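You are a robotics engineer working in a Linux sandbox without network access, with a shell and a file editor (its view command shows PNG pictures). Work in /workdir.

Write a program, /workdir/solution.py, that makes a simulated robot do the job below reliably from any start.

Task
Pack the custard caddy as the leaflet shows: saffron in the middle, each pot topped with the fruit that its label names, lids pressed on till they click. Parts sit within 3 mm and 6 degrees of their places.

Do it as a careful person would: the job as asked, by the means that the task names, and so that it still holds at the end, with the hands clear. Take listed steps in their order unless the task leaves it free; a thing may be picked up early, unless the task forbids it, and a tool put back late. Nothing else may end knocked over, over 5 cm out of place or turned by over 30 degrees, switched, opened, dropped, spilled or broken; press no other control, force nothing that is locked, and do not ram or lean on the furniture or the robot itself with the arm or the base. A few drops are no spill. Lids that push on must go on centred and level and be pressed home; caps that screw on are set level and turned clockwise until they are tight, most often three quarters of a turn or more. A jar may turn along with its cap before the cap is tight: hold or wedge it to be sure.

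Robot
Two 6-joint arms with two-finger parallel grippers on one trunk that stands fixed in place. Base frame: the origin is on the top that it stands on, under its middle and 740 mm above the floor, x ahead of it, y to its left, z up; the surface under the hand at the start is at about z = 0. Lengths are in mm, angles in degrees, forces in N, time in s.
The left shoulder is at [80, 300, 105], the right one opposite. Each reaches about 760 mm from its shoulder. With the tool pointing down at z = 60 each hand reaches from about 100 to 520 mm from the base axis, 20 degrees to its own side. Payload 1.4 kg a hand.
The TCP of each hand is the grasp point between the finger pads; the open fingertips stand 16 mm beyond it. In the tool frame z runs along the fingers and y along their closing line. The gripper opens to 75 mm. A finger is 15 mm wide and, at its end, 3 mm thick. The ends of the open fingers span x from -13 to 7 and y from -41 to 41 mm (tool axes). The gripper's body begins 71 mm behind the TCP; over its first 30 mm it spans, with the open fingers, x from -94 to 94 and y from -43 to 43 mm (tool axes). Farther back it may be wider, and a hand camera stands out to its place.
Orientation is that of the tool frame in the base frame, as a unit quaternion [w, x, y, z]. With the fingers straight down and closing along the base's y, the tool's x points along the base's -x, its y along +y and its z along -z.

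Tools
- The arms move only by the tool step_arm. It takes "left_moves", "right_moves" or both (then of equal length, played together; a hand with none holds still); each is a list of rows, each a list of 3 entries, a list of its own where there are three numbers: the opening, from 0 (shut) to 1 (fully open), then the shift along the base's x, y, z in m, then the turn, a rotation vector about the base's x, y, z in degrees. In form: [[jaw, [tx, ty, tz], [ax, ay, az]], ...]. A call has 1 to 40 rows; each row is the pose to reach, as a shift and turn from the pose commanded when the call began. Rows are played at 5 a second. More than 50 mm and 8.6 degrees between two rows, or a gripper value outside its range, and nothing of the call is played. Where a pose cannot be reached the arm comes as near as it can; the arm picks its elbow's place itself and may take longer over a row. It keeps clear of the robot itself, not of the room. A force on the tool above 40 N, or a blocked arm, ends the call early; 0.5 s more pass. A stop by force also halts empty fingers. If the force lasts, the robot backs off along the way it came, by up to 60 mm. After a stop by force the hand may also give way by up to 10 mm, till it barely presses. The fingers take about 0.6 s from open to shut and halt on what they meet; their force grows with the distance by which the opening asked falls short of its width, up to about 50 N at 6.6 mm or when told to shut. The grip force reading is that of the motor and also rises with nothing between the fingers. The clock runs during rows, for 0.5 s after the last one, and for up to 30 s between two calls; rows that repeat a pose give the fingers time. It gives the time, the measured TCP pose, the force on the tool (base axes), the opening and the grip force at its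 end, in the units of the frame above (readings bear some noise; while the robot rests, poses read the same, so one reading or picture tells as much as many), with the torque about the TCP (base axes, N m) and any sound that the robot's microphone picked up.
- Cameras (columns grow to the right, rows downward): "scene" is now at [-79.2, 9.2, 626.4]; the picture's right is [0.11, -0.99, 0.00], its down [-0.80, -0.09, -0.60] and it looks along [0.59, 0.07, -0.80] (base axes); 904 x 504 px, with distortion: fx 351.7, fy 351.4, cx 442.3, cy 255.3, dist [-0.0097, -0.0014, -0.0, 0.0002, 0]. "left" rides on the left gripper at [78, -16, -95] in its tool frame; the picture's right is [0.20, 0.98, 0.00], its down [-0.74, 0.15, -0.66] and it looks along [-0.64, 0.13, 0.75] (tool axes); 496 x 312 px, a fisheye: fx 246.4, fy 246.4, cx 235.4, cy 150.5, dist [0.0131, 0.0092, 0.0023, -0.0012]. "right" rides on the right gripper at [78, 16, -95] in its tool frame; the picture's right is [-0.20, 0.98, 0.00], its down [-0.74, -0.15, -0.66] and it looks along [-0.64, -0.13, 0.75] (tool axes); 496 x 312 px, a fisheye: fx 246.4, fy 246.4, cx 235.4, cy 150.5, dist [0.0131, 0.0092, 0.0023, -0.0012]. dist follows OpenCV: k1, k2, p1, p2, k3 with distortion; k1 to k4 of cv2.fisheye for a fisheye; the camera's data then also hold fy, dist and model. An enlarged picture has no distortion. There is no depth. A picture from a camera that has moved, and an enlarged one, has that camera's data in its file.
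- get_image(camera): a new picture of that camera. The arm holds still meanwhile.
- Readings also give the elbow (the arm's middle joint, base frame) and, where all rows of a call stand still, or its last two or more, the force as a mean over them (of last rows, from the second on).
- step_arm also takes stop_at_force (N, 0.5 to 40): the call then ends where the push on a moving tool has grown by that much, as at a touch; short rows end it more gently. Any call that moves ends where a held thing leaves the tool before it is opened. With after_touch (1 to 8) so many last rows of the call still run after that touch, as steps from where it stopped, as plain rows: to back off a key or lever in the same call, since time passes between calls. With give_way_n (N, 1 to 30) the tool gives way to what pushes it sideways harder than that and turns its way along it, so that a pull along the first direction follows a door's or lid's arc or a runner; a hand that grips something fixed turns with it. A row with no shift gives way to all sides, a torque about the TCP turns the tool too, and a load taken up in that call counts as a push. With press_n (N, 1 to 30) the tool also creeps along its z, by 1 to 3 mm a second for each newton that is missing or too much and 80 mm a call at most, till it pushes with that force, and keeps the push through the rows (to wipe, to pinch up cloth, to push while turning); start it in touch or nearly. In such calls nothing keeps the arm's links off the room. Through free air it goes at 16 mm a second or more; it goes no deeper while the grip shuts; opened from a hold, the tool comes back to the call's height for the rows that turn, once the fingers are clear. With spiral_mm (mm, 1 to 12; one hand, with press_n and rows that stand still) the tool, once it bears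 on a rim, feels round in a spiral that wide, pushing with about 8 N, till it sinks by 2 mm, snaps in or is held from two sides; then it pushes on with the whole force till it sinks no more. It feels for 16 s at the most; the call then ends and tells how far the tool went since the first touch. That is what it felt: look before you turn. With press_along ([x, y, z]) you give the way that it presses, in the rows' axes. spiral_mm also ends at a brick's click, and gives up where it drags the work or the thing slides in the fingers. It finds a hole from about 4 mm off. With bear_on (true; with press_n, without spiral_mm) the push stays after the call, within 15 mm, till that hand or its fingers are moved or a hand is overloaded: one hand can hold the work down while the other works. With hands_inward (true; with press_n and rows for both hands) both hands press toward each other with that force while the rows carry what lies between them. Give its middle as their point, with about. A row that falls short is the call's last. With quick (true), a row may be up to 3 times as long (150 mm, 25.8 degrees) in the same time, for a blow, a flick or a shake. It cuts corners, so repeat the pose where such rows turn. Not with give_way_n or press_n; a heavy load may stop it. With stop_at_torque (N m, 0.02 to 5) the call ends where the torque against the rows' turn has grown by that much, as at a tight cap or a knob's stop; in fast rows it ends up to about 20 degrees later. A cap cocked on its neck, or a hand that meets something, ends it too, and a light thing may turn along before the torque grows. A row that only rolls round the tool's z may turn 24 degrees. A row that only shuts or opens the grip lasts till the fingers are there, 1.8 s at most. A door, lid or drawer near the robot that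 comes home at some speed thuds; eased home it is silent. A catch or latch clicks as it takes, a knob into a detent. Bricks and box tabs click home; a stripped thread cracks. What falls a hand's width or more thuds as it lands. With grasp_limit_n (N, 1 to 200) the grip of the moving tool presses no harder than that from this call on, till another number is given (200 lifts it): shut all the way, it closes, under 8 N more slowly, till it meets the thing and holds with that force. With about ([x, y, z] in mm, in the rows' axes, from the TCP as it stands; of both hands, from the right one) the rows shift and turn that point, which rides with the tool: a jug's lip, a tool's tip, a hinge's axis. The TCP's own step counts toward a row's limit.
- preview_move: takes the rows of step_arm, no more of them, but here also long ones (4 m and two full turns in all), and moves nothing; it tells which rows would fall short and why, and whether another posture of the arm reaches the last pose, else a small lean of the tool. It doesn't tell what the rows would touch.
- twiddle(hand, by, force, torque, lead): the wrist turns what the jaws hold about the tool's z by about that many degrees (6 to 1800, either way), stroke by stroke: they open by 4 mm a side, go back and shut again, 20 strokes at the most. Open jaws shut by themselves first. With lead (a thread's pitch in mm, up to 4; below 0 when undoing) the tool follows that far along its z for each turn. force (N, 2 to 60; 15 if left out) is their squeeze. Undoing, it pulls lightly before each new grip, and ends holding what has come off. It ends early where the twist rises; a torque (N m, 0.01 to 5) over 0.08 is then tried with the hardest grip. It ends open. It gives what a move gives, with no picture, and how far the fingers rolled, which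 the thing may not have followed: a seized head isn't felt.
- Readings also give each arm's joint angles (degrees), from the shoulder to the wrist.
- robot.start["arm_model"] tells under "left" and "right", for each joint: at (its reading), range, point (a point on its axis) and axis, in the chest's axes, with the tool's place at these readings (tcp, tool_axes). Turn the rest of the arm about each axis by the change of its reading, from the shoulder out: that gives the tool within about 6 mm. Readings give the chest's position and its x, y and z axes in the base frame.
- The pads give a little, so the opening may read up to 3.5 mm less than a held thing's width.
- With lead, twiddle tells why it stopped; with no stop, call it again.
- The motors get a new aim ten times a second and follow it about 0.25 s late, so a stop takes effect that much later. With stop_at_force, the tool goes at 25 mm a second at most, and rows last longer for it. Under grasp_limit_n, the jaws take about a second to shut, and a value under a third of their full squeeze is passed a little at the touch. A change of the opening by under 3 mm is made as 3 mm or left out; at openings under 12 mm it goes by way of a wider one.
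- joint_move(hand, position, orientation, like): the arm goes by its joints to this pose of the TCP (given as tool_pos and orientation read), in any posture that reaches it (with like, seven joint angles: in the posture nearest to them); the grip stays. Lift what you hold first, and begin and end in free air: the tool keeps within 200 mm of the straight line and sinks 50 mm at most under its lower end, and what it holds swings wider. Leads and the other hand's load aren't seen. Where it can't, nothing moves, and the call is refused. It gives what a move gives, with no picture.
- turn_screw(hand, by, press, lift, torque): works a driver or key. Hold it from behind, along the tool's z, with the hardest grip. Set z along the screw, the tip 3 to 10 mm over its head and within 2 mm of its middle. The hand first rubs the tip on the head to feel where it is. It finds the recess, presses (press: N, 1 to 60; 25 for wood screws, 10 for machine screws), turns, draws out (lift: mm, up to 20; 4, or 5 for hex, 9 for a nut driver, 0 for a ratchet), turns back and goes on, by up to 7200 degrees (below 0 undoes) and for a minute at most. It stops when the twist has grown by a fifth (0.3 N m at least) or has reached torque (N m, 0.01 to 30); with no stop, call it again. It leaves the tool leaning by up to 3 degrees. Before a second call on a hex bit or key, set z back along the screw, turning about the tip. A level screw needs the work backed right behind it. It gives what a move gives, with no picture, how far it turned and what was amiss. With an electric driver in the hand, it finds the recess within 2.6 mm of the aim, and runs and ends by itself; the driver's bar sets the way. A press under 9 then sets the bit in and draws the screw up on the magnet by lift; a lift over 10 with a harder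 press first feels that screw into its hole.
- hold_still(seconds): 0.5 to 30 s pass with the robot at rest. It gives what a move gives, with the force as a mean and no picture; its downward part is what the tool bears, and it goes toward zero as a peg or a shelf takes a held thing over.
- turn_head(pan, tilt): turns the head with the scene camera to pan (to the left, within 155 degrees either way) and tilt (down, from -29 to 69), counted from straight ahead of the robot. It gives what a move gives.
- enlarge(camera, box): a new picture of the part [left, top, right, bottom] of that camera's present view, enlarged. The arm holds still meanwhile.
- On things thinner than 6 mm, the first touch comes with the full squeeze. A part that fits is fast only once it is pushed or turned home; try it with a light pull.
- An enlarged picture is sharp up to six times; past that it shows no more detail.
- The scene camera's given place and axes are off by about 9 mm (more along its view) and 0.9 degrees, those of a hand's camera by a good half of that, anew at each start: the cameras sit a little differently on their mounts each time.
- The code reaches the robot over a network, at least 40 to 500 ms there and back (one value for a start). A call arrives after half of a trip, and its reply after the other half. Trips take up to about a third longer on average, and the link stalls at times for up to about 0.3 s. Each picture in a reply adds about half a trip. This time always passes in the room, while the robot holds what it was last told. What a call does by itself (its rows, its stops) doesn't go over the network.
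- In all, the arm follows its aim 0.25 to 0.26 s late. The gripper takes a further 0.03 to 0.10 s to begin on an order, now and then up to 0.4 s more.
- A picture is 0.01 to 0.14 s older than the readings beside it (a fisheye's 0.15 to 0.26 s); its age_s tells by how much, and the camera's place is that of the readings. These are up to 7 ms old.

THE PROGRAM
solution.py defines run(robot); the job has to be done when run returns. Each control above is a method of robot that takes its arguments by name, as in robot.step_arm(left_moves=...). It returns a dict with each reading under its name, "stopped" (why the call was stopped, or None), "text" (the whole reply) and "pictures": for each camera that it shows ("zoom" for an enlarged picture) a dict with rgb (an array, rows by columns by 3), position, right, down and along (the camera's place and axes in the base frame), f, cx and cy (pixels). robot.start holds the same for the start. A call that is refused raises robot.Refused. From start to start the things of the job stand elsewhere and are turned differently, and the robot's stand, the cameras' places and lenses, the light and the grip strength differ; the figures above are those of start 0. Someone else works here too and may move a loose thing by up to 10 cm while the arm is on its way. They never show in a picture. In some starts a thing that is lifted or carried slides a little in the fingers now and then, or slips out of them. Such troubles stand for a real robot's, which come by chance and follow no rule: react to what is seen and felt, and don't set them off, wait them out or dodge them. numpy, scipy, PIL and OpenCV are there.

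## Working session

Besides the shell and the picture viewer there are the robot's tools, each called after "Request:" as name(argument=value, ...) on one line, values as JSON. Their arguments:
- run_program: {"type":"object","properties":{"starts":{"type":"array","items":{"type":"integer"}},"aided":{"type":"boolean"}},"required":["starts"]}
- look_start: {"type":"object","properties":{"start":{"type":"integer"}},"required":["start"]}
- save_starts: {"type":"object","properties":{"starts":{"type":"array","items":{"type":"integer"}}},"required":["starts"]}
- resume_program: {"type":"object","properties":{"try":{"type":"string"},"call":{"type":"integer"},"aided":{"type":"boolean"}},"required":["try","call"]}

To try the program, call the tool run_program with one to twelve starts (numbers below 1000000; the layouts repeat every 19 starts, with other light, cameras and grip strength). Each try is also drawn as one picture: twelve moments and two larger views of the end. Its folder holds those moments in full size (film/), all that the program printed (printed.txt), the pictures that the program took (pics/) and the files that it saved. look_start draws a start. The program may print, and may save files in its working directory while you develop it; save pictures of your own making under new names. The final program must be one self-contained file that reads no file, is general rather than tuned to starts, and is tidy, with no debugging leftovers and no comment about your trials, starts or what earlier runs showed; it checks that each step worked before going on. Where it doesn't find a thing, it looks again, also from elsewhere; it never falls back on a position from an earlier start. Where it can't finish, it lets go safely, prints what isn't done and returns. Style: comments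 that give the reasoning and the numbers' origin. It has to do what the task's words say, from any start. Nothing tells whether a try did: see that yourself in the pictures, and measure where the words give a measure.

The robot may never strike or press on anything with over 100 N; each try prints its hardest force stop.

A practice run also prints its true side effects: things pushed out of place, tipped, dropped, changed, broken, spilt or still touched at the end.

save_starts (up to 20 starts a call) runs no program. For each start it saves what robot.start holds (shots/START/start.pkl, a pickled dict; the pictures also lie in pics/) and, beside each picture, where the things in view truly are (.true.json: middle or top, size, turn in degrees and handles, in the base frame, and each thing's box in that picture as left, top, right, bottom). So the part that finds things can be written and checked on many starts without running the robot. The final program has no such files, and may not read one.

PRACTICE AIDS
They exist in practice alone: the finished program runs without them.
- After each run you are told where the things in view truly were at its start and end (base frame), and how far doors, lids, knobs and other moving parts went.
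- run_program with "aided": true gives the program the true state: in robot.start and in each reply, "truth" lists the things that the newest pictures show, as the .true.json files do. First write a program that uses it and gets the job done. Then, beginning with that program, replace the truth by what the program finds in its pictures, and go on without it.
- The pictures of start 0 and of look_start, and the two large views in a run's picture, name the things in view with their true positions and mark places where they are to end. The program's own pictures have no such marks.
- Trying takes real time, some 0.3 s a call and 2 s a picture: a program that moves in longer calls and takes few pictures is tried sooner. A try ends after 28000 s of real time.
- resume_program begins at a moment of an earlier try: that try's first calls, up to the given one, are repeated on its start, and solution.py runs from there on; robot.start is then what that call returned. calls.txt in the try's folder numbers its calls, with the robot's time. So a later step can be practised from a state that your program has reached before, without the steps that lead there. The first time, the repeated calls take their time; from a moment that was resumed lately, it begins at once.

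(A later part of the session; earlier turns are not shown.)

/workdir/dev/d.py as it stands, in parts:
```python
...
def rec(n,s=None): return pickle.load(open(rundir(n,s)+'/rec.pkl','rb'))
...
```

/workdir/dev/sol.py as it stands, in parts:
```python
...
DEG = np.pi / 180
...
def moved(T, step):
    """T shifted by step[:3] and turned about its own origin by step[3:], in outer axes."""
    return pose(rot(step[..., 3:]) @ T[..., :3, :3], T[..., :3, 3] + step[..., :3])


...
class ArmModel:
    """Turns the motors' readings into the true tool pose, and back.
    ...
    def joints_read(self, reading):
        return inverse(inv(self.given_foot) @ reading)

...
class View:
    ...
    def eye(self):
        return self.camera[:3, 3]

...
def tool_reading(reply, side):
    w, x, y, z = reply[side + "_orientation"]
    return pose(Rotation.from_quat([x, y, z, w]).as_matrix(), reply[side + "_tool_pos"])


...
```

Request:
run_program(starts=[0,5,7,9,10,11], aided=true)

```text
start 0: the program ran to its end; ended at 906 s after 580 calls; force stops 0; side effects: none; picture: runs/029_start0/film.png
truly, at the start (base frame, mm): custard caddy middle [363.0, 12.0, 15.0], turned -98.0 degrees; saffron tin middle [507.0, 365.0, 24.0], turned 95.0 degrees; custard pot middle [252.0, 399.0, 37.0], turned -126.0 degrees; custard pot middle [318.0, 271.0, 37.0], turned 90.0 degrees; custard pot middle [428.0, 454.0, 27.0], turned 8.0 degrees; custard pot middle [418.0, 271.0, 37.0], turned 90.0 degrees; ripe strawberry middle [203.0, -130.0, 14.0], turned 112.0 degrees; seedless grape middle [500.0, -259.0, 11.0], turned -29.0 degrees; apple piece middle [344.0, -179.0, 21.0], turned 54.0 degrees; banana slice middle [239.0, 218.0, 14.0], turned 165.0 degrees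; dome lid middle [345.0, -267.0, 32.0], turned -3.0 degrees; dome lid middle [298.0, -455.0, 22.0], turned 41.0 degrees; dome lid middle [418.0, -261.0, 32.0], turned 89.0 degrees; dome lid middle [420.0, -441.0, 22.0], turned 89.0 degrees; pot board middle [368.0, 275.0, 5.0], turned -90.0 degrees; lid board middle [368.0, -264.0, 5.0], turned -91.0 degrees
truly, at the end (base frame, mm): custard caddy middle [363.0, 12.0, 15.0], turned -98.0 degrees; saffron tin middle [365.0, 12.0, 31.0], turned 39.0 degrees; custard pot middle [308.0, -30.0, 38.0], turned -104.0 degrees; custard pot middle [421.0, 54.0, 38.0], turned -124.0 degrees; custard pot middle [322.0, 69.0, 38.0], turned 139.0 degrees; custard pot middle [407.0, -45.0, 38.0], turned 61.0 degrees; ripe strawberry middle [324.0, 68.0, 69.0], turned -104.0 degrees; seedless grape middle [309.0, -29.0, 66.0], turned 15.0 degrees; apple piece middle [423.0, 55.0, 66.0], turned -98.0 degrees; banana slice middle [407.0, -44.0, 63.0], turned -137.0 degrees; dome lid middle [407.0, -45.0, 79.0], turned 48.0 degrees; dome lid middle [308.0, -30.0, 79.0], turned 163.0 degrees; dome lid middle [421.0, 54.0, 79.0], turned 160.0 degrees; dome lid middle [322.0, 69.0, 79.0], turned -160.0 degrees; pot board middle [368.0, 275.0, 5.0], turned -90.0 degrees; lid board middle [368.0, -264.0, 5.0], turned -91.0 degrees
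Starting afresh: something is in the fingers' way at the tin.
Starting afresh: the tin can't be put there from this grip.
Starting afresh: something is in the fingers' way at the strawberry.
Starting afresh: something is in the fingers' way at the grape.
calls 580 real 799 cpu 114

start 5: the program ran to its end; ended at 941 s after 594 calls; force stops 0; side effects: none; picture: runs/029_start5/film.png
truly, at the start (base frame, mm): custard caddy middle [325.0, -50.0, 15.0], turned 1.0 degrees; saffron tin middle [216.0, 181.0, 20.0], turned -86.0 degrees; custard pot middle [362.0, 351.0, 37.0], turned -8.0 degrees; custard pot middle [318.0, 221.0, 37.0], turned 90.0 degrees; custard pot middle [511.0, 275.0, 32.0], turned 11.0 degrees; custard pot middle [418.0, 221.0, 37.0], turned 90.0 degrees; ripe strawberry middle [283.0, -241.0, 24.0], turned 88.0 degrees; seedless grape middle [463.0, -196.0, 11.0], turned 17.0 degrees; apple piece middle [200.0, -253.0, 11.0], turned 83.0 degrees; banana slice middle [253.0, 296.0, 18.0], turned -17.0 degrees; dome lid middle [322.0, -338.0, 32.0], turned -166.0 degrees; dome lid middle [240.0, -471.0, 27.0], turned -130.0 degrees; dome lid middle [410.0, -331.0, 32.0], turned 88.0 degrees; dome lid middle [453.0, -436.0, 32.0], turned 27.0 degrees; lid board middle [360.0, -334.0, 5.0], turned -92.0 degrees; pot board middle [368.0, 225.0, 5.0], turned -90.0 degrees
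truly, at the end (base frame, mm): custard caddy middle [325.0, -50.0, 15.0], turned 1.0 degrees; saffron tin middle [324.0, -48.0, 31.0], turned -131.0 degrees; custard pot middle [375.0, -98.0, 38.0], turned -58.0 degrees; custard pot middle [275.0, -98.0, 38.0], turned 46.0 degrees; custard pot middle [274.0, 2.0, 38.0], turned -54.0 degrees; custard pot middle [374.0, 3.0, 38.0], turned 60.0 degrees; ripe strawberry middle [275.0, -98.0, 69.0], turned 153.0 degrees; seedless grape middle [378.0, -95.0, 66.0], turned 18.0 degrees; apple piece middle [274.0, 3.0, 66.0], turned 1.0 degrees; banana slice middle [375.0, 2.0, 63.0], turned -33.0 degrees; dome lid middle [274.0, 2.0, 79.0], turned -168.0 degrees; dome lid middle [374.0, 3.0, 79.0], turned 29.0 degrees; dome lid middle [375.0, -98.0, 79.0], turned -175.0 degrees; dome lid middle [274.0, -98.0, 80.0], turned 129.0 degrees; lid board middle [356.0, -333.0, 5.0], turned -90.0 degrees; pot board middle [368.0, 225.0, 5.0], turned -90.0 degrees
Starting afresh: the pot can't be put there from this grip.
Starting afresh: something is in the fingers' way at the grape.
Starting afresh: something is in the fingers' way at the grape.
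Starting afresh: something is in the fingers' way at the grape.
Starting afresh: something is in the fingers' way at the grape.
calls 594 real 845 cpu 129

start 7: the program ran to its end; ended at 788 s after 500 calls; force stops 0; side effects: none; picture: runs/029_start7/film.png
truly, at the start (base frame, mm): custard caddy middle [317.0, 50.0, 15.0], turned -90.0 degrees; saffron tin middle [211.0, 299.0, 30.0], turned 140.0 degrees; custard pot middle [362.0, 453.0, 37.0], turned -159.0 degrees; custard pot middle [280.0, 331.0, 37.0], turned 90.0 degrees; custard pot middle [471.0, 351.0, 32.0], turned -100.0 degrees; custard pot middle [372.0, 362.0, 37.0], turned 7.0 degrees; ripe strawberry middle [140.0, -117.0, 14.0], turned -11.0 degrees; seedless grape middle [279.0, -403.0, 11.0], turned -22.0 degrees; apple piece middle [367.0, -116.0, 21.0], turned -113.0 degrees; banana slice middle [169.0, 134.0, 8.0], turned -58.0 degrees; dome lid middle [267.0, -269.0, 32.0], turned 90.0 degrees; dome lid middle [362.0, -370.0, 27.0], turned 149.0 degrees; dome lid middle [367.0, -211.0, 32.0], turned 87.0 degrees; dome lid middle [467.0, -281.0, 22.0], turned -19.0 degrees; lemon wedge middle [329.0, 242.0, 20.0], turned 175.0 degrees; pot board middle [330.0, 335.0, 5.0], turned -90.0 degrees
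truly, at the end (base frame, mm): custard caddy middle [318.0, 50.0, 15.0], turned -90.0 degrees; saffron tin middle [320.0, 49.0, 31.0], turned 79.0 degrees; custard pot middle [370.0, 0.0, 38.0], turned 160.0 degrees; custard pot middle [369.0, 100.0, 38.0], turned 164.0 degrees; custard pot middle [270.0, 101.0, 38.0], turned -115.0 degrees; custard pot middle [270.0, 0.0, 38.0], turned -63.0 degrees; ripe strawberry middle [271.0, 100.0, 69.0], turned -86.0 degrees; seedless grape middle [271.0, 1.0, 66.0], turned 63.0 degrees; apple piece middle [370.0, 99.0, 66.0], turned -90.0 degrees; banana slice middle [372.0, 0.0, 63.0], turned -88.0 degrees; dome lid middle [270.0, 0.0, 79.0], turned -175.0 degrees; dome lid middle [369.0, 100.0, 79.0], turned -73.0 degrees; dome lid middle [270.0, 101.0, 79.0], turned 166.0 degrees; dome lid middle [370.0, 0.0, 79.0], turned 50.0 degrees; pot board middle [330.0, 335.0, 5.0], turned -90.0 degrees; lemon wedge middle [329.0, 242.0, 20.0], turned 175.0 degrees
calls 500 real 730 cpu 71

start 9: the program ran to its end; ended at 937 s after 548 calls; force stops 0; side effects: none; picture: runs/029_start9/film.png
truly, at the start (base frame, mm): custard caddy middle [339.0, 13.0, 15.0], turned -90.0 degrees; saffron tin middle [512.0, 404.0, 24.0], turned 45.0 degrees; custard pot middle [299.0, 411.0, 37.0], turned -40.0 degrees; custard pot middle [316.0, 276.0, 37.0], turned 83.0 degrees; custard pot middle [220.0, 318.0, 27.0], turned -143.0 degrees; custard pot middle [415.0, 264.0, 37.0], turned 83.0 degrees; ripe strawberry middle [288.0, -185.0, 24.0], turned 90.0 degrees; seedless grape middle [520.0, -265.0, 11.0], turned -58.0 degrees; apple piece middle [238.0, -250.0, 17.0], turned 59.0 degrees; banana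 slice middle [288.0, -133.0, 13.0], turned 29.0 degrees; dome lid middle [318.0, -271.0, 32.0], turned 90.0 degrees; dome lid middle [369.0, -451.0, 22.0], turned -117.0 degrees; dome lid middle [424.0, -232.0, 32.0], turned -3.0 degrees; dome lid middle [468.0, -384.0, 32.0], turned -151.0 degrees; pot board middle [366.0, 274.0, 5.0], turned -97.0 degrees; lid board middle [368.0, -275.0, 5.0], turned -90.0 degrees
truly, at the end (base frame, mm): custard caddy middle [339.0, 13.0, 15.0], turned -90.0 degrees; saffron tin middle [342.0, 12.0, 31.0], turned -28.0 degrees; custard pot middle [391.0, -37.0, 38.0], turned -95.0 degrees; custard pot middle [292.0, -38.0, 38.0], turned 28.0 degrees; custard pot middle [291.0, 63.0, 38.0], turned -53.0 degrees; custard pot middle [391.0, 63.0, 38.0], turned 69.0 degrees; ripe strawberry middle [292.0, 63.0, 69.0], turned -88.0 degrees; seedless grape middle [293.0, -36.0, 66.0], turned 10.0 degrees; apple piece middle [396.0, 64.0, 61.0], turned 89.0 degrees; banana slice middle [394.0, -37.0, 63.0], turned -24.0 degrees; dome lid middle [291.0, 63.0, 79.0], turned 100.0 degrees; dome lid middle [391.0, -37.0, 79.0], turned -16.0 degrees; dome lid middle [391.0, 63.0, 79.0], turned 42.0 degrees; dome lid middle [292.0, -38.0, 79.0], turned -87.0 degrees; lid board middle [368.0, -275.0, 5.0], turned -90.0 degrees; pot board middle [366.0, 274.0, 5.0], turned -97.0 degrees
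Starting afresh: something is in the fingers' way at the tin.
Starting afresh: the apple isn't where it was.
calls 548 real 841 cpu 124

start 10: the program ran to its end; ended at 953 s after 488 calls; force stops 0; side effects: none; picture: runs/029_start10/film.png
truly, at the start (base frame, mm): custard caddy middle [334.0, 102.0, 15.0], turned -89.0 degrees; saffron tin middle [271.0, 307.0, 30.0], turned -114.0 degrees; custard pot middle [220.0, 404.0, 27.0], turned -126.0 degrees; custard pot middle [319.0, 380.0, 37.0], turned 85.0 degrees; custard pot middle [415.0, 527.0, 32.0], turned -121.0 degrees; custard pot middle [426.0, 399.0, 37.0], turned 22.0 degrees; ripe strawberry middle [191.0, -17.0, 14.0], turned -44.0 degrees; seedless grape middle [387.0, -65.0, 11.0], turned -41.0 degrees; apple piece middle [247.0, -123.0, 16.0], turned 59.0 degrees; banana slice middle [243.0, 513.0, 8.0], turned -12.0 degrees; dome lid middle [329.0, -184.0, 32.0], turned 84.0 degrees; dome lid middle [287.0, -366.0, 26.0], turned 55.0 degrees; dome lid middle [422.0, -270.0, 32.0], turned -55.0 degrees; dome lid middle [434.0, -384.0, 22.0], turned -138.0 degrees; lemon wedge middle [361.0, 287.0, 20.0], turned 170.0 degrees; pot board middle [369.0, 379.0, 5.0], turned -95.0 degrees
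truly, at the end (base frame, mm): custard caddy middle [335.0, 102.0, 15.0], turned -89.0 degrees; saffron tin middle [337.0, 101.0, 31.0], turned -22.0 degrees; custard pot middle [386.0, 152.0, 38.0], turned -40.0 degrees; custard pot middle [388.0, 53.0, 38.0], turned 53.0 degrees; custard pot middle [286.0, 152.0, 38.0], turned 144.0 degrees; custard pot middle [287.0, 51.0, 38.0], turned 117.0 degrees; ripe strawberry middle [286.0, 151.0, 69.0], turned -93.0 degrees; seedless grape middle [286.0, 52.0, 66.0], turned -83.0 degrees; apple piece middle [389.0, 154.0, 66.0], turned -89.0 degrees; banana slice middle [389.0, 51.0, 63.0], turned -31.0 degrees; dome lid middle [286.0, 152.0, 79.0], turned 166.0 degrees; dome lid middle [386.0, 152.0, 79.0], turned -152.0 degrees; dome lid middle [388.0, 53.0, 79.0], turned 7.0 degrees; dome lid middle [287.0, 51.0, 80.0], turned -37.0 degrees; lemon wedge middle [361.0, 287.0, 20.0], turned 170.0 degrees; pot board middle [369.0, 379.0, 5.0], turned -95.0 degrees
calls 488 real 794 cpu 86

start 11: the program ran to its end; ended at 1143 s after 560 calls; force stops 0; side effects: none; picture: runs/029_start11/film.png
truly, at the start (base frame, mm): custard caddy middle [367.0, 0.0, 15.0], turned -90.0 degrees; saffron tin middle [458.0, 384.0, 30.0], turned -99.0 degrees; custard pot middle [535.0, 261.0, 27.0], turned 66.0 degrees; custard pot middle [312.0, 290.0, 37.0], turned -174.0 degrees; custard pot middle [227.0, 160.0, 32.0], turned -63.0 degrees; custard pot middle [418.0, 271.0, 37.0], turned 90.0 degrees; ripe strawberry middle [225.0, -89.0, 14.0], turned 18.0 degrees; seedless grape middle [468.0, -125.0, 11.0], turned 169.0 degrees; apple piece middle [431.0, -427.0, 11.0], turned 94.0 degrees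; banana slice middle [218.0, 271.0, 8.0], turned 165.0 degrees; dome lid middle [318.0, -271.0, 32.0], turned 90.0 degrees; dome lid middle [517.0, -346.0, 26.0], turned -54.0 degrees; dome lid middle [395.0, -314.0, 32.0], turned 81.0 degrees; dome lid middle [238.0, -424.0, 26.0], turned 61.0 degrees; pot board middle [368.0, 275.0, 5.0], turned -90.0 degrees; lid board middle [368.0, -275.0, 5.0], turned -90.0 degrees
truly, at the end (base frame, mm): custard caddy middle [368.0, 0.0, 15.0], turned -90.0 degrees; saffron tin middle [369.0, 1.0, 31.0], turned -174.0 degrees; custard pot middle [319.0, 51.0, 38.0], turned 25.0 degrees; custard pot middle [420.0, 50.0, 38.0], turned -159.0 degrees; custard pot middle [420.0, -50.0, 38.0], turned -108.0 degrees; custard pot middle [321.0, -49.0, 38.0], turned 44.0 degrees; ripe strawberry middle [322.0, 51.0, 69.0], turned -90.0 degrees; seedless grape middle [320.0, -49.0, 66.0], turned 118.0 degrees; apple piece middle [421.0, 50.0, 66.0], turned -89.0 degrees; banana slice middle [421.0, -51.0, 63.0], turned 70.0 degrees; dome lid middle [321.0, -49.0, 79.0], turned 165.0 degrees; dome lid middle [420.0, 50.0, 79.0], turned -9.0 degrees; dome lid middle [319.0, 51.0, 79.0], turned 165.0 degrees; dome lid middle [420.0, -50.0, 79.0], turned -144.0 degrees; pot board middle [368.0, 275.0, 5.0], turned -90.0 degrees; lid board middle [368.0, -275.0, 5.0], turned -90.0 degrees
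Starting afresh: the grape isn't where it was.
Starting afresh: something is in the fingers' way at the grape.
Starting afresh: something is in the fingers' way at the grape.
calls 560 real 959 cpu 113
```

```bash
cd /workdir && ls runs/029_start0 | grep -v dbg_ | tr '\n' ' '; echo; for s in 0 5 9 11; do echo == $s; grep -B7 TROUBLE runs/029_start$s/trace.txt | grep -v ' caddy ' | cut -c1-150 | tail -42; done | head -120
```

```text
calls.txt film film.png pics printed.txt rec.pkl solution.py state_0055.pkl state_0064.pkl state_0075.pkl state_0085.pkl state_0100.pkl state_0124.pkl state_0154.pkl state_0188.pkl state_0219.pkl state_0244.pkl state_0263.pkl state_0301.pkl state_0309.pkl state_0321.pkl state_0356.pkl state_0380.pkl state_0389.pkl state_0400.pkl state_0432.pkl state_0470.pkl state_0507.pkl state_0543.pkl trace.txt 
== 0
55 calibrated right fingers 0.92 resid [0.7 0.2 0.1 0.1 0.5 0.3 0.2 0.6]
55 plan tin middle cost 5.5 left final (True, True, 0) lean 30 at [524. 367.  24.]
58 inspect tin sc 0.56 sh 1.00 d [ 0.8 -0.2  0.4] [ 0.1 -0.9 -0. ] tilt 19
60 inspect tin sc 0.75 sh 1.00 d [-0.4  0.8  0.6] [-0.2  0.2  0.1] tilt 19
64 TROUBLE something is in the fingers' way at the tin
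--
75 plan tin middle cost 5.5 left final (True, True, 0) lean 30 at [524. 367.  24.]
77 inspect tin sc 0.54 sh 1.00 d [ 0.9 -0.5  0.4] [ 0.  -0.9 -0. ] tilt 19
79 inspect tin sc 0.74 sh 1.00 d [-0.4  0.4  0.4] [-0.1  0.1  0. ] tilt 19
82 inspect tin sc 0.80 sh 1.00 d [-0.9  1.4  0.1] [ 0.1  0.4 -0. ] tilt 19
82 before grip [ 1.3 -1.2 -0.3] [-0.2 -0.7 -0.1] F [1.0, -0.5, 1.0] w 56.0   
83 gripped w 35.0 f 19.7
85 in hand tin sc 0.78 sh 0.66 d [ 1.  -0.3  0.7] [-0.3 -0.5  0.1] tilt 18 (0.78 0.79)
85 TROUBLE the tin can't be put there from this grip
--
298 placed apple sc 0.84 sh 1.00 d [1.7 0.6 0.3] [ 0.   0.7 -0.1] tilt 1 (0.84 0.85) TRUE tilt 0 z [55.0, 77.0] local [-50.9  50.9  66. ] yaw 0 seen [
301 placed apple sc 0.86 sh 1.00 d [1.8 0.6 0.1] [0.3 0.7 0.3] tilt 1 (0.86 0.88) TRUE tilt 0 z [55.0, 77.0] local [-50.9  50.9  66. ] yaw 0 seen [-50
301 plan strawberry strawberry cost 6.0 left final (True, False, 0) lean 15 at [ 217. -126.   15.]
303 inspect strawberry sc 0.60 sh 1.00 d [-0.5 -1.4  0.7] [0.  0.  1.1] tilt 0
305 inspect strawberry sc 0.74 sh 1.00 d [ 0.1  0.4 -0.4] [ 0.   0.  -1.2] tilt 0
309 TROUBLE something is in the fingers' way at the strawberry
--
377 placed banana sc 0.70 sh 0.97 d [-0.1  0.1 -0.1] [0.1 0.3 0. ] tilt 0 (0.70 0.73) TRUE tilt 0 z [55.0, 71.0] local [49.3 48.9 63. ] yaw -39 seen [
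380 placed banana sc 0.74 sh 1.00 d [0.5 0.1 0.2] [ 0.5 -0.7  0. ] tilt 1 (0.74 0.77) TRUE tilt 0 z [55.0, 71.0] local [49.3 48.9 63. ] yaw -39 seen [
380 plan grape grape cost 6.6 right final (True, True, 0) lean 15 at [ 514. -257.   11.]
383 inspect grape sc 0.85 sh 1.00 d [ 0.8  0.5 -0.3] [ 0.   0.  -4.3] tilt 0
385 inspect grape sc 0.95 sh 1.00 d [-1.  -2.2  1.3] [0. 0. 3.] tilt 0
389 TROUBLE something is in the fingers' way at the grape
== 5
158 plan pot apple cost 5.6 left final (True, True, 0) lean 30 at [517. 266.  33.]
160 inspect pot sc 0.59 sh 1.00 d [1.8 2.2 0.1] [ 0.6 -1.6 -0.1] tilt 13
162 inspect pot sc 0.57 sh 1.00 d [ 0.1 -1.  -0.1] [ 0.1  0.  -0. ] tilt 13
166 inspect pot sc 0.49 sh 1.00 d [0.  0.1 0.1] [-0.   0.1  0. ] tilt 13
166 before grip [-0.2 -0.5 -2.7] [-0.   0.4  0.1] F [0.0, -0.7, 1.3] w 74.9   
167 gripped w 55.1 f 16.7
169 in hand pot sc 0.49 sh 0.71 d [-0.1  0.  -0.1] [-0.2 -0.9  0. ] tilt 13 (0.49 0.47)
169 TROUBLE the pot can't be put there from this grip
--
258 placed banana sc 0.80 sh 0.94 d [ 0.9 -0.7  0.2] [ 0.2  0.2 -0. ] tilt 0 (0.80 0.79) TRUE tilt 0 z [55.0, 71.0] local [50.9 48.6 63. ] yaw -34 see
261 placed banana sc 0.81 sh 1.00 d [ 1.1 -0.9  0.2] [ 0.3 -0.2 -0. ] tilt 0 (0.81 0.82) TRUE tilt 0 z [55.0, 71.0] local [50.9 48.6 63. ] yaw -34 see
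261 plan grape grape cost 6.7 right final (True, True, 0) lean 15 at [ 470. -205.   11.]
264 inspect grape sc 0.80 sh 1.00 d [-0.8  2.8 -1.6] [0.  0.  0.6] tilt 0
266 inspect grape sc 0.87 sh 1.00 d [ 0.3 -0.3  0.7] [ 0.   0.  -7.5] tilt 0
272 TROUBLE something is in the fingers' way at the grape
283 survey cad[332,-59,14] str[289,-249,25] app[206,-261,11] gra[470,-205,11] lem[375,123,20] lid[459,-444,31] lid[246,-479,27] lid[416,-340,31] lid[3
283 plan grape grape cost 6.7 right final (True, True, 0) lean 15 at [ 470. -205.   11.]
285 inspect grape sc 0.82 sh 1.00 d [ 0.5  2.8 -1.1] [0.  0.  1.1] tilt 0
287 inspect grape sc 0.89 sh 1.00 d [-0.8 -0.4  0.3] [ 0.   0.  -6.4] tilt 0
294 TROUBLE something is in the fingers' way at the grape
305 survey cad[332,-59,14] str[288,-249,25] app[206,-261,11] gra[472,-203,11] lem[375,123,20] lid[459,-443,31] lid[246,-479,27] lid[415,-339,31] lid[3
305 plan grape grape cost 6.6 right final (True, True, 0) lean 15 at [ 472. -203.   11.]
307 inspect grape sc 0.89 sh 1.00 d [-0.5  2.2 -0.5] [  0.    0.  -15.1] tilt 0
309 inspect grape sc 0.89 sh 1.00 d [-0.5 -0.2 -0.1] [ 0.   0.  -7.8] tilt 0
313 TROUBLE something is in the fingers' way at the grape
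324 survey cad[332,-59,14] str[288,-249,25] app[206,-261,11] gra[472,-203,11] lem[375,123,21] lid[459,-443,31] lid[246,-479,27] lid[415,-339,31] lid[3
324 plan grape grape cost 6.6 right final (True, True, 0) lean 15 at [ 472. -203.   11.]
326 inspect grape sc 0.85 sh 1.00 d [-0.6  2.6 -1. ] [ 0.   0.  -5.8] tilt 0
328 inspect grape sc 0.90 sh 1.00 d [-0.  -0.4  0.2] [ 0.   0.  -5.3] tilt 0
335 TROUBLE something is in the fingers' way at the grape
== 9
55 calibrated right fingers 0.91 resid [0.5 0.3 0.6 0.4 0.3 0.2 0.2 0.5]
55 plan tin middle cost 6.4 left final (True, True, 0) lean 30 at [516. 406.  24.]
59 inspect tin sc 0.54 sh 1.00 d [ 1.8 -0.4  0.1] [-0.7  1.3 -0.2] tilt 20
61 inspect tin sc 0.67 sh 1.00 d [-0.8 -0.3  0.5] [-0.2  0.1 -0. ] tilt 20
65 TROUBLE something is in the fingers' way at the tin
--
202 inspect apple sc 0.89 sh 1.00 d [ 0.4 -0.6  0.1] [ 0.1 -0.1  0.4] tilt 31
205 inspect apple sc 0.87 sh 1.00 d [-0.  -0.   0.5] [ 0.1 -0.8  0.2] tilt 32
205 before grip [ 0.4 -1.  -2.8] [-0.3  1.3 -0.4] F [-0.1, -1.1, 1.1] w 55.9   
206 gripped w 35.9 f 5.8
208 in hand apple sc 0.96 sh 0.57 d [-0.3 -0.3 -0. ] [-0.7  2.3  3.1] tilt 30 (0.96 0.97)
217 plan apple apple cost 6.5 left final (True, False, 0) lean 15 at [ 195. -135.   11.]
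220 inspect apple sc 0.00 sh 1.00 d [-0.4 -0.2 -0. ] [-0.   0.  75.3] tilt 0
220 TROUBLE the apple isn't where it was
== 11
301 placed strawberry sc 0.78 sh 1.00 d [0.4 0.1 0.1] [ 0.   0.  -1.6] tilt 0 (0.78 0.78) TRUE tilt 0 z [55.0, 84.0] local [-50.  -48.5  69. ] yaw 0 s
301 plan grape grape cost 6.7 right final (True, True, 0) lean 15 at [ 476. -135.   11.]
303 inspect grape sc 0.72 sh 1.00 d [ 0.8  1.6 -0.9] [ 0.   0.  -7.7] tilt 0
306 inspect grape sc 0.69 sh 1.00 d [-1.  -3.4 -0.2] [ 0.   0.  16.6] tilt 0
309 inspect grape sc 0.65 sh 1.00 d [ 0.3  5.6 -0.2] [  0.    0.  -17.5] tilt 0
312 inspect grape sc 0.28 sh 1.00 d [ 1.7 -2.2  1. ] [0.  0.  1.1] tilt 0
312 TROUBLE the grape isn't where it was
323 survey cad[376,-8,14] gra[476,-135,11] lem[379,174,20] lid[521,-356,26] lid[241,-430,26] lid[400,-322,31] lid[323,-278,31]
323 plan grape grape cost 6.7 right final (True, True, 0) lean 15 at [ 476. -135.   11.]
325 inspect grape sc 0.72 sh 1.00 d [-0.2  3.5 -0.8] [ 0.   0.  -3.9] tilt 0
327 inspect grape sc 0.91 sh 1.00 d [-0.3 -0.9 -0.1] [ 0.   0.  -4.5] tilt 0
331 TROUBLE something is in the fingers' way at the grape
342 survey cad[376,-8,14] gra[470,-134,11] lem[379,174,20] lid[522,-356,26] lid[241,-430,26] lid[400,-322,31] lid[323,-278,31]
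342 plan grape grape cost 6.6 right final (True, True, 0) lean 15 at [ 470. -134.   11.]
344 inspect grape sc 0.76 sh 1.00 d [-0.3  2.8 -0.5] [  0.    0.  -15.3] tilt 0
347 inspect grape sc 0.66 sh 1.00 d [-0.2 -5.  -0.8] [ 0.   0.  10.2] tilt 0
350 inspect grape sc 0.74 sh 1.00 d [0.4 5.5 0.9] [  0.    0.  157.7] tilt 0
353 inspect grape sc 0.84 sh 1.00 d [-0.6 -4.4  1.4] [0.  0.  6.9] tilt 0
357 TROUBLE something is in the fingers' way at the grape
```

```bash
cd /workdir && cat dev/pr4.py dev/pr3.py dev/rp.py dev/mont.py
```

```text
from rp import *
a=sys.argv;r=rec(int(a[1]),int(a[2]));last=None
for k,(name,kw,q) in enumerate(r['log'],1):
    if int(a[3])<=k<=int(a[4]):
        side=[s for s in('left','right') if s+'_moves' in kw];s=side[0] if side else None
        t=[(x['name'].split()[-1],x['centre'],x['tilt'],x['foot_top_z']) for x in q.get('truth',[]) if norm(np.array(x['centre'][:2])-[float(a[5]),float(a[6])])<15]
        print(k,name[:4],('jaw %.0f dz %.1f z %.1f w %.1f ff %.1f Fz %.1f'%(kw[s+'_moves'][-1][0]*75,kw[s+'_moves'][-1][1][2]*1000,q[s+'_tool_pos'][2],q[s+'_gripper_width'],q[s+'_finger_force'],q[s+'_force'][2])) if s else '',q.get('heard',''),q.get('stopped') or '',str(t).replace('.0','') if t!=last else '');last=t
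from rp import *
import sys
NM={'pot':'custard pot','lid':'dome lid','tin':'saffron tin','banana':'banana slice','grape':'seedless grape','strawberry':'ripe strawberry','apple':'apple piece'}
def go(run,s,lo,hi,side):
    r=rec(run,s);gm,e=r['models'][side];m=ArmModel(side,gm,e);L={k:(t,nm,e) for t,k,nm,e in r['L']};grasp=None;caddy=None
    for k in range(1,hi+1):
        name,kw,q=r['log'][k-1]
        if name=='step_arm' and side+'_tool_pos' in q: qq=m.joints_read(tool_reading(q,side))
        if k in L:
            t,nm,e=L[k];tool=e['camera']@inv(m.mount)
            if t=='caddy': caddy=e['pose']
            if t=='in hand': grasp=inv(tool)@e['pose'];part=PARTS[nm]
        elif name=='step_arm' and k>=lo: tool=m.tool_at(qq)
        if k>=lo and grasp is not None and q.get('truth'):
            p=place_of(tool@grasp,part.solid.middle);loc=place_of(inv(caddy),p);w=np.sign(loc[:2])*50;est=p-place_of(caddy,np.r_[w,0])
            th=[x for x in q['truth'] if x['name']==NM[part.name]];po=[x for x in q['truth'] if x['name']=='custard pot']
            if th and po:
                c=np.array(th[0]['centre']);po=min(po,key=lambda x:norm(np.array(x['centre'])-c));tr=c-np.r_[po['centre'][:2],0]
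                print(k,name,L.get(k,('',))[0],'est',est.round(1),'true',tr,'diff',(tr-est).round(1),'q',(qq/DEG).round(2))
a=sys.argv;np.set_printoptions(precision=2,suppress=True,linewidth=200);go(int(a[1]),int(a[2]),int(a[3]),int(a[4]),a[5])
from d import *
import sol
PARTS={p.name:p for p in (POT,LID,TIN,BANANA,GRAPE,STRAWBERRY,APPLE,LEMON)}
def entries(n,s,tag=None,name=None):
    d=rundir(n,s);r=pickle.load(open(d+'/rec.pkl','rb'));out=[];off=next(p['n']-i-1 for i,l in enumerate(r['log']) for p in l[2]['pictures'].values())
    for t,k,nm,e in r['L']:
        if (tag is None or t in tag) and (name is None or nm==name):
            v=mkview(d,k,e['camera'],e['f'],e['centre']);v.hidden=np.unpackbits(e['hidden'])[:v.hidden.size].reshape(v.hidden.shape).copy()
            out.append(dict(e,tag=t,n=k,name=nm,view=v,reply=r['log'][k-1-off][2]))
    return out,r
def st(A,B):
    s=step_between(A,B);return '%s %s'%(s[:3].round(1),(s[3:]/DEG).round(1))
SH={x.name:x for x in (POT,LID,TIN,BANANA,GRAPE,STRAWBERRY,APPLE,LEMON,Board,Leaflet,Post,Plate,Caddy)}
class FakeRobot:
    def __init__(s,start): s.start=start
def job_at(n,s,k):
    d=pickle.load(open(rundir(n,s)+'/state_%04d.pkl'%k,'rb'));j=Job(FakeRobot(d['start']));f=lambda L:[Thing(SH[n],T) for n,T in L]
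    j.caddy=Thing(Caddy,d['caddy']);j.fixed=f(d['fixed']);j.loose=f(d['loose']);j.packed={(SH[p],w):Thing(SH[p],T) for p,w,T in d['packed']}
    for a,(e,lead,jaw,c) in zip(j.arms,d['arms']): a.model=ArmModel(a.side,a.model.given_mount,e);a.lead,a.jaw,a.calibrated=lead,jaw,c
    return j
import sys,glob;sys.path.insert(0,'/workdir');import cv2,numpy as np
from montage import montage
d=sorted(glob.glob(f'/workdir/runs/{int(sys.argv[1]):03d}_start{sys.argv[2]}'))[0];lo,hi=int(sys.argv[3]),int(sys.argv[4]);pat=sys.argv[5] if len(sys.argv)>5 else '';sz=int(sys.argv[6]) if len(sys.argv)>6 else 300
import re
fs=[f for f in sorted(glob.glob(d+'/dbg_*.jpg')) if lo<=int(f.split('dbg_')[1][:4])<=hi and re.search(pat,f.split('dbg_')[1])]
ims=[cv2.putText(cv2.resize(cv2.imread(f),(sz,sz),interpolation=cv2.INTER_AREA),f.split('dbg_')[1][:-4],(3,14),0,.5,(255,255,0),1) for f in fs]
montage(ims,'/workdir/tmp/m0.png',min(len(ims),1800//sz));print(len(ims))
```

```bash
cd /workdir/dev && python3 pr4.py 29 11 301 358 468 -125 | grep -v '^3[12][0-9] enla *$' | cut -c1-170; python3 pr4.py 29 5 261 273 463 -196 | cut -c1-170;  python3 pr4.py 29 0 55 64 507 365 | cut -c1-170
```

```text
301 enla    [('grape', [468, -125, 11], 0, [0, 22])]
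302 step jaw 43 dz -7.9 z 112.4 w 42.5 ff 0.1 Fz 1.1   
303 enla    
304 step jaw 43 dz 7.3 z 122.1 w 42.5 ff 0.0 Fz -1.8   
305 step jaw 43 dz -1.6 z 119.5 w 42.5 ff 0.1 Fz 1.7   
306 enla    
307 step jaw 43 dz -5.4 z 109.9 w 42.5 ff 0.0 Fz 0.7   
308 step jaw 43 dz -0.5 z 110.3 w 42.5 ff 0.0 Fz 0.5   
309 enla    
310 step jaw 43 dz -31.8 z 82.1 w 42.5 ff 0.1 Fz -0.5   
311 step jaw 43 dz -11.5 z 71.0 w 42.5 ff 0.1 Fz 1.0   
313 step jaw 43 dz 62.9 z 131.3 w 42.5 ff 0.1 Fz 0.7   
314 step jaw 43 dz 200.2 z 332.9 w 42.5 ff 0.1 Fz -1.2   
324 step jaw 43 dz -219.1 z 119.2 w 42.5 ff 0.0 Fz -0.5   
326 step jaw 43 dz -54.0 z 64.5 w 42.5 ff 0.1 Fz -0.1   
328 step jaw 43 dz -26.4 z 38.2 w 42.5 ff 0.0 Fz 0.6   
329 step jaw 43 dz 4.1 z 38.8 w 42.5 ff 0.0 Fz 0.2   
330 step jaw 43 dz -7.4 z 31.4 w 42.5 ff 0.0 Fz 0.0   
331 step jaw 26 dz 0.0 z 31.5 w 26.7 ff 0.0 Fz 0.5   [('grape', [462, -124, 11], 0, [0, 22])]
332 step jaw 26 dz 100.6 z 131.7 w 26.7 ff 0.1 Fz 0.7   
333 step jaw 26 dz 200.9 z 332.8 w 26.7 ff 0.1 Fz 1.1   
334 enla    
335 enla    
336 enla    
337 enla    
338 enla    
339 enla    
340 enla    
341 enla    
342 enla    
343 step jaw 43 dz -218.8 z 118.4 w 42.5 ff 0.0 Fz 1.5   
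344 enla    
345 step jaw 43 dz 5.7 z 119.7 w 42.5 ff 0.1 Fz -1.7   
346 step jaw 43 dz -2.3 z 117.1 w 42.5 ff 0.1 Fz -1.0   
347 enla    
348 step jaw 43 dz -3.5 z 110.4 w 42.5 ff 0.0 Fz -0.8   
349 step jaw 43 dz 0.2 z 111.4 w 42.5 ff 0.0 Fz -0.2   
350 enla    
351 step jaw 43 dz -39.6 z 75.1 w 42.5 ff 0.0 Fz -2.3   
352 step jaw 43 dz -8.3 z 66.4 w 42.5 ff 0.1 Fz -0.6   
353 enla    
354 step jaw 43 dz -25.9 z 41.2 w 42.5 ff 0.1 Fz 0.5   
355 step jaw 43 dz 5.9 z 41.3 w 42.5 ff 0.0 Fz -0.1   
356 step jaw 43 dz -9.3 z 39.2 w 42.5 ff 0.1 Fz 0.1   
357 step jaw 26 dz 0.0 z 37.5 w 26.7 ff 0.0 Fz 0.6   
358 step jaw 26 dz 93.0 z 131.0 w 26.7 ff 0.1 Fz -1.5   
261 enla    [('grape', [463, -196, 11], 2, [0, 23])]
262 step jaw 34 dz 219.3 z 331.4 w 33.4 ff 0.1 Fz 0.7   
263 step jaw 43 dz -222.5 z 113.1 w 42.9 ff 0.0 Fz -2.8   
264 enla    
265 step jaw 43 dz -44.0 z 66.5 w 42.9 ff 0.0 Fz 0.1   
266 enla    
267 step jaw 43 dz -31.0 z 40.8 w 42.9 ff 0.0 Fz 1.4   
268 step jaw 43 dz -20.1 z 28.2 w 42.9 ff 0.0 Fz 5.7   
269 step jaw 43 dz -6.4 z 27.9 w 42.9 ff 0.1 Fz 10.0   [('grape', [463, -196, 11], 2, [0, 22])]
270 step jaw 43 dz -6.1 z 27.4 w 42.9 ff 0.1 Fz 11.6   
271 step jaw 43 dz 11.5 z 27.9 w 42.9 ff 0.1 Fz 5.6   
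272 step jaw 26 dz 0.0 z 18.6 w 25.5 ff 0.0 Fz 0.7   [('grape', [463, -195, 11], 0, [0, 22])]
273 step jaw 26 dz 117.1 z 135.3 w 25.5 ff 0.1 Fz -1.0   
55 enla    [('tin', [507, 365, 24], 20, [-1, 49])]
56 step jaw 75 dz 181.6 z 337.1 w 75.0 ff 0.0 Fz -1.1   
57 step jaw 56 dz -201.6 z 138.6 w 56.0 ff 0.1 Fz -1.2   
58 enla    
59 step jaw 56 dz -43.6 z 88.9 w 56.0 ff 0.1 Fz -0.5   
60 enla    
61 step jaw 56 dz -26.2 z 69.9 w 56.0 ff 0.0 Fz -0.4   
62 step jaw 56 dz 2.2 z 65.0 w 56.0 ff 0.1 Fz -0.1   
63 step jaw 56 dz -8.6 z 62.4 w 56.0 ff 0.0 Fz 0.7   
64 step jaw 39 dz 0.0 z 58.8 w 38.0 ff 0.1 Fz 0.1   [('tin', [507, 364, 24], 20, [-1, 49])]
```

```bash
cd /workdir/dev && cat > jl.py <<'E'
from rp import *
def series(run,s,side):
    r=rec(run,s);m=ArmModel(side,np.eye(4));cmd=tool_reading(r['start'],side);out=[]
    for k,(name,kw,q) in enumerate(r['log'],1):
        if name=='step_arm' and side+'_moves' in kw:
            row=kw[side+'_moves'][-1];cmd=moved(cmd,np.r_[np.array(row[1])*1000,np.array(row[2])*DEG])
            out.append((k,m.joints_read(cmd),m.joints_read(tool_reading(q,side)),len(kw[side+'_moves']),q,cmd))
    return out
if __name__=='__main__':
    a=sys.argv;np.set_printoptions(precision=2,suppress=True,linewidth=220);o=series(int(a[1]),int(a[2]),a[5])
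    for p,c in zip(o,o[1:]):
        if int(a[3])<=c[0]<=int(a[4]): print(c[0],'n',c[3],'dcmd',(c[1]-p[1])/DEG,'dq',(c[2]-p[2])/DEG,'lead',(c[1]-c[2])/DEG)
    print('q',c[2]/DEG)
E
python3 jl.py 29 0 57 64 left; python3 jl.py 29 11 324 331 right; python3 jl.py 29 11 351 357 right;python3 jl.py 29 0 303 309 left
```

```text
57 n 11 dcmd [-12.58  64.94 -32.1    0.95  -0.87   8.3 ] dq [-13.47  63.52 -30.59   0.39   0.41   7.48] lead [-0.27  1.03 -1.31  0.83 -0.07  0.04]
59 n 4 dcmd [  0.05  -1.8   13.2  -12.93  -0.42   0.06] dq [ -0.04  -1.01  13.22 -12.75  -0.21   0.16] lead [-0.19  0.25 -1.33  0.66 -0.28 -0.07]
61 n 5 dcmd [ 0.24  1.87  2.8  -3.82 -0.4  -0.22] dq [ 0.02  1.95  1.05 -2.38 -0.35 -0.24] lead [ 0.02  0.17  0.41 -0.79 -0.34 -0.06]
62 n 3 dcmd [ 0.17 -0.81  0.88 -0.92 -0.07  0.24] dq [ 0.13 -0.13  1.34 -1.51 -0.32  0.21] lead [ 0.06 -0.51 -0.04 -0.2  -0.09 -0.02]
63 n 3 dcmd [-0.2   1.43 -0.5   0.39 -0.16 -0.12] dq [-0.14  0.67 -0.55  0.13 -0.16 -0.15] lead [-0.    0.25  0.01  0.06 -0.09  0.01]
64 n 3 dcmd [0. 0. 0. 0. 0. 0.] dq [ 0.08  0.36  0.19 -0.08 -0.06  0.08] lead [-0.08 -0.11 -0.19  0.15 -0.02 -0.08]
q [ 21.02 -25.44  -9.22  79.48  -0.55   0.7 ]
324 n 19 dcmd [ 39.96  60.08 -19.51  -2.61  17.02 -71.48] dq [ 38.44  59.97 -20.36  -2.51  17.71 -72.26] lead [ 0.2   0.14  0.76 -0.35  0.29 -0.17]
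326 n 4 dcmd [  2.52   0.6   11.28 -12.09  -0.99   6.49] dq [  2.5    0.5   11.6  -11.87  -0.5    6.12] lead [ 0.22  0.24  0.45 -0.57 -0.2   0.2 ]
328 n 6 dcmd [ 0.86  0.65  5.03 -7.   -1.1   5.81] dq [ 0.79  0.54  5.19 -6.96 -0.83  5.57] lead [ 0.29  0.34  0.29 -0.61 -0.46  0.44]
329 n 3 dcmd [ 0.07  0.06 -0.99  0.29 -0.23  0.24] dq [ 0.22  0.09 -0.26 -0.35 -0.53  0.66] lead [ 0.14  0.31 -0.44  0.03 -0.16  0.03]
330 n 3 dcmd [ 0.07 -0.04  1.69 -0.46 -0.07  0.18] dq [ 0.07  0.02  1.61 -0.65  0.02  0.02] lead [ 0.14  0.26 -0.36  0.21 -0.25  0.19]
331 n 3 dcmd [0. 0. 0. 0. 0. 0.] dq [-0.03 -0.05  0.06  0.06 -0.17  0.19] lead [ 0.17  0.31 -0.41  0.16 -0.08 -0.01]
q [-20.14 -24.56 -11.1   81.23  -0.16  -0.18]
351 n 21 dcmd [ -1.62   4.92   2.8    0.16 -11.52 131.14] dq [ -1.36   4.94   2.07   0.34 -11.17 130.8 ] lead [-0.08 -0.1   0.3  -0.06 -0.1   0.38]
352 n 5 dcmd [-0.25  0.79  0.34  0.07 -2.02 23.62] dq [-0.22  0.51  0.94 -0.4  -1.91 23.59] lead [-0.11  0.19 -0.3   0.41 -0.21  0.41]
354 n 6 dcmd [-0.62  1.45  3.54 -5.29  0.03 -7.5 ] dq [-0.48  1.67  2.97 -4.5  -0.07 -6.81] lead [-0.25 -0.04  0.27 -0.38 -0.12 -0.29]
355 n 3 dcmd [-0.15 -0.8   0.05 -0.25  0.29 -0.46] dq [-0.22 -0.11  0.19 -0.41  0.13 -0.37] lead [-0.18 -0.73  0.12 -0.21  0.05 -0.38]
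356 n 3 dcmd [ 0.09  1.2   0.09  0.09 -0.16  0.55] dq [ 0.01  0.17  0.17 -0.16 -0.14  0.16] lead [-0.11  0.31  0.04  0.05  0.03  0.02]
357 n 3 dcmd [0. 0. 0. 0. 0. 0.] dq [ 0.05  0.29 -0.09 -0.04  0.02  0.14] lead [-0.15  0.01  0.13  0.09  0.02 -0.12]
q [-20.14 -24.56 -11.1   81.23  -0.16  -0.18]
304 n 4 dcmd [ -1.61  -0.22  10.49 -11.17   0.82  -2.9 ] dq [ -1.67  -0.04  10.48 -11.18   0.68  -2.73] lead [-0.02 -0.37  0.68 -0.2   0.1   0.08]
306 n 6 dcmd [-0.69  1.68  3.67 -4.46 -0.39  0.74] dq [-0.77  1.59  3.58 -4.29 -0.22  0.61] lead [ 0.06 -0.27  0.77 -0.37 -0.06  0.21]
307 n 3 dcmd [ 0.34 -0.82 -0.78  0.19 -0.2   0.06] dq [ 0.32 -0.05 -0.39  0.1  -0.21  0.  ] lead [ 0.07 -1.04  0.38 -0.28 -0.05  0.27]
308 n 3 dcmd [-0.33  0.93  0.3   0.04  0.2  -0.1 ] dq [-0.24 -0.08  0.28 -0.34  0.04  0.01] lead [-0.02 -0.04  0.4   0.1   0.11  0.15]
309 n 3 dcmd [0. 0. 0. 0. 0. 0.] dq [ 0.03  0.54 -0.64  0.57 -0.07  0.09] lead [-0.06 -0.58  1.04 -0.47  0.19  0.07]
q [ 21.02 -25.44  -9.22  79.48  -0.55   0.7 ]
```

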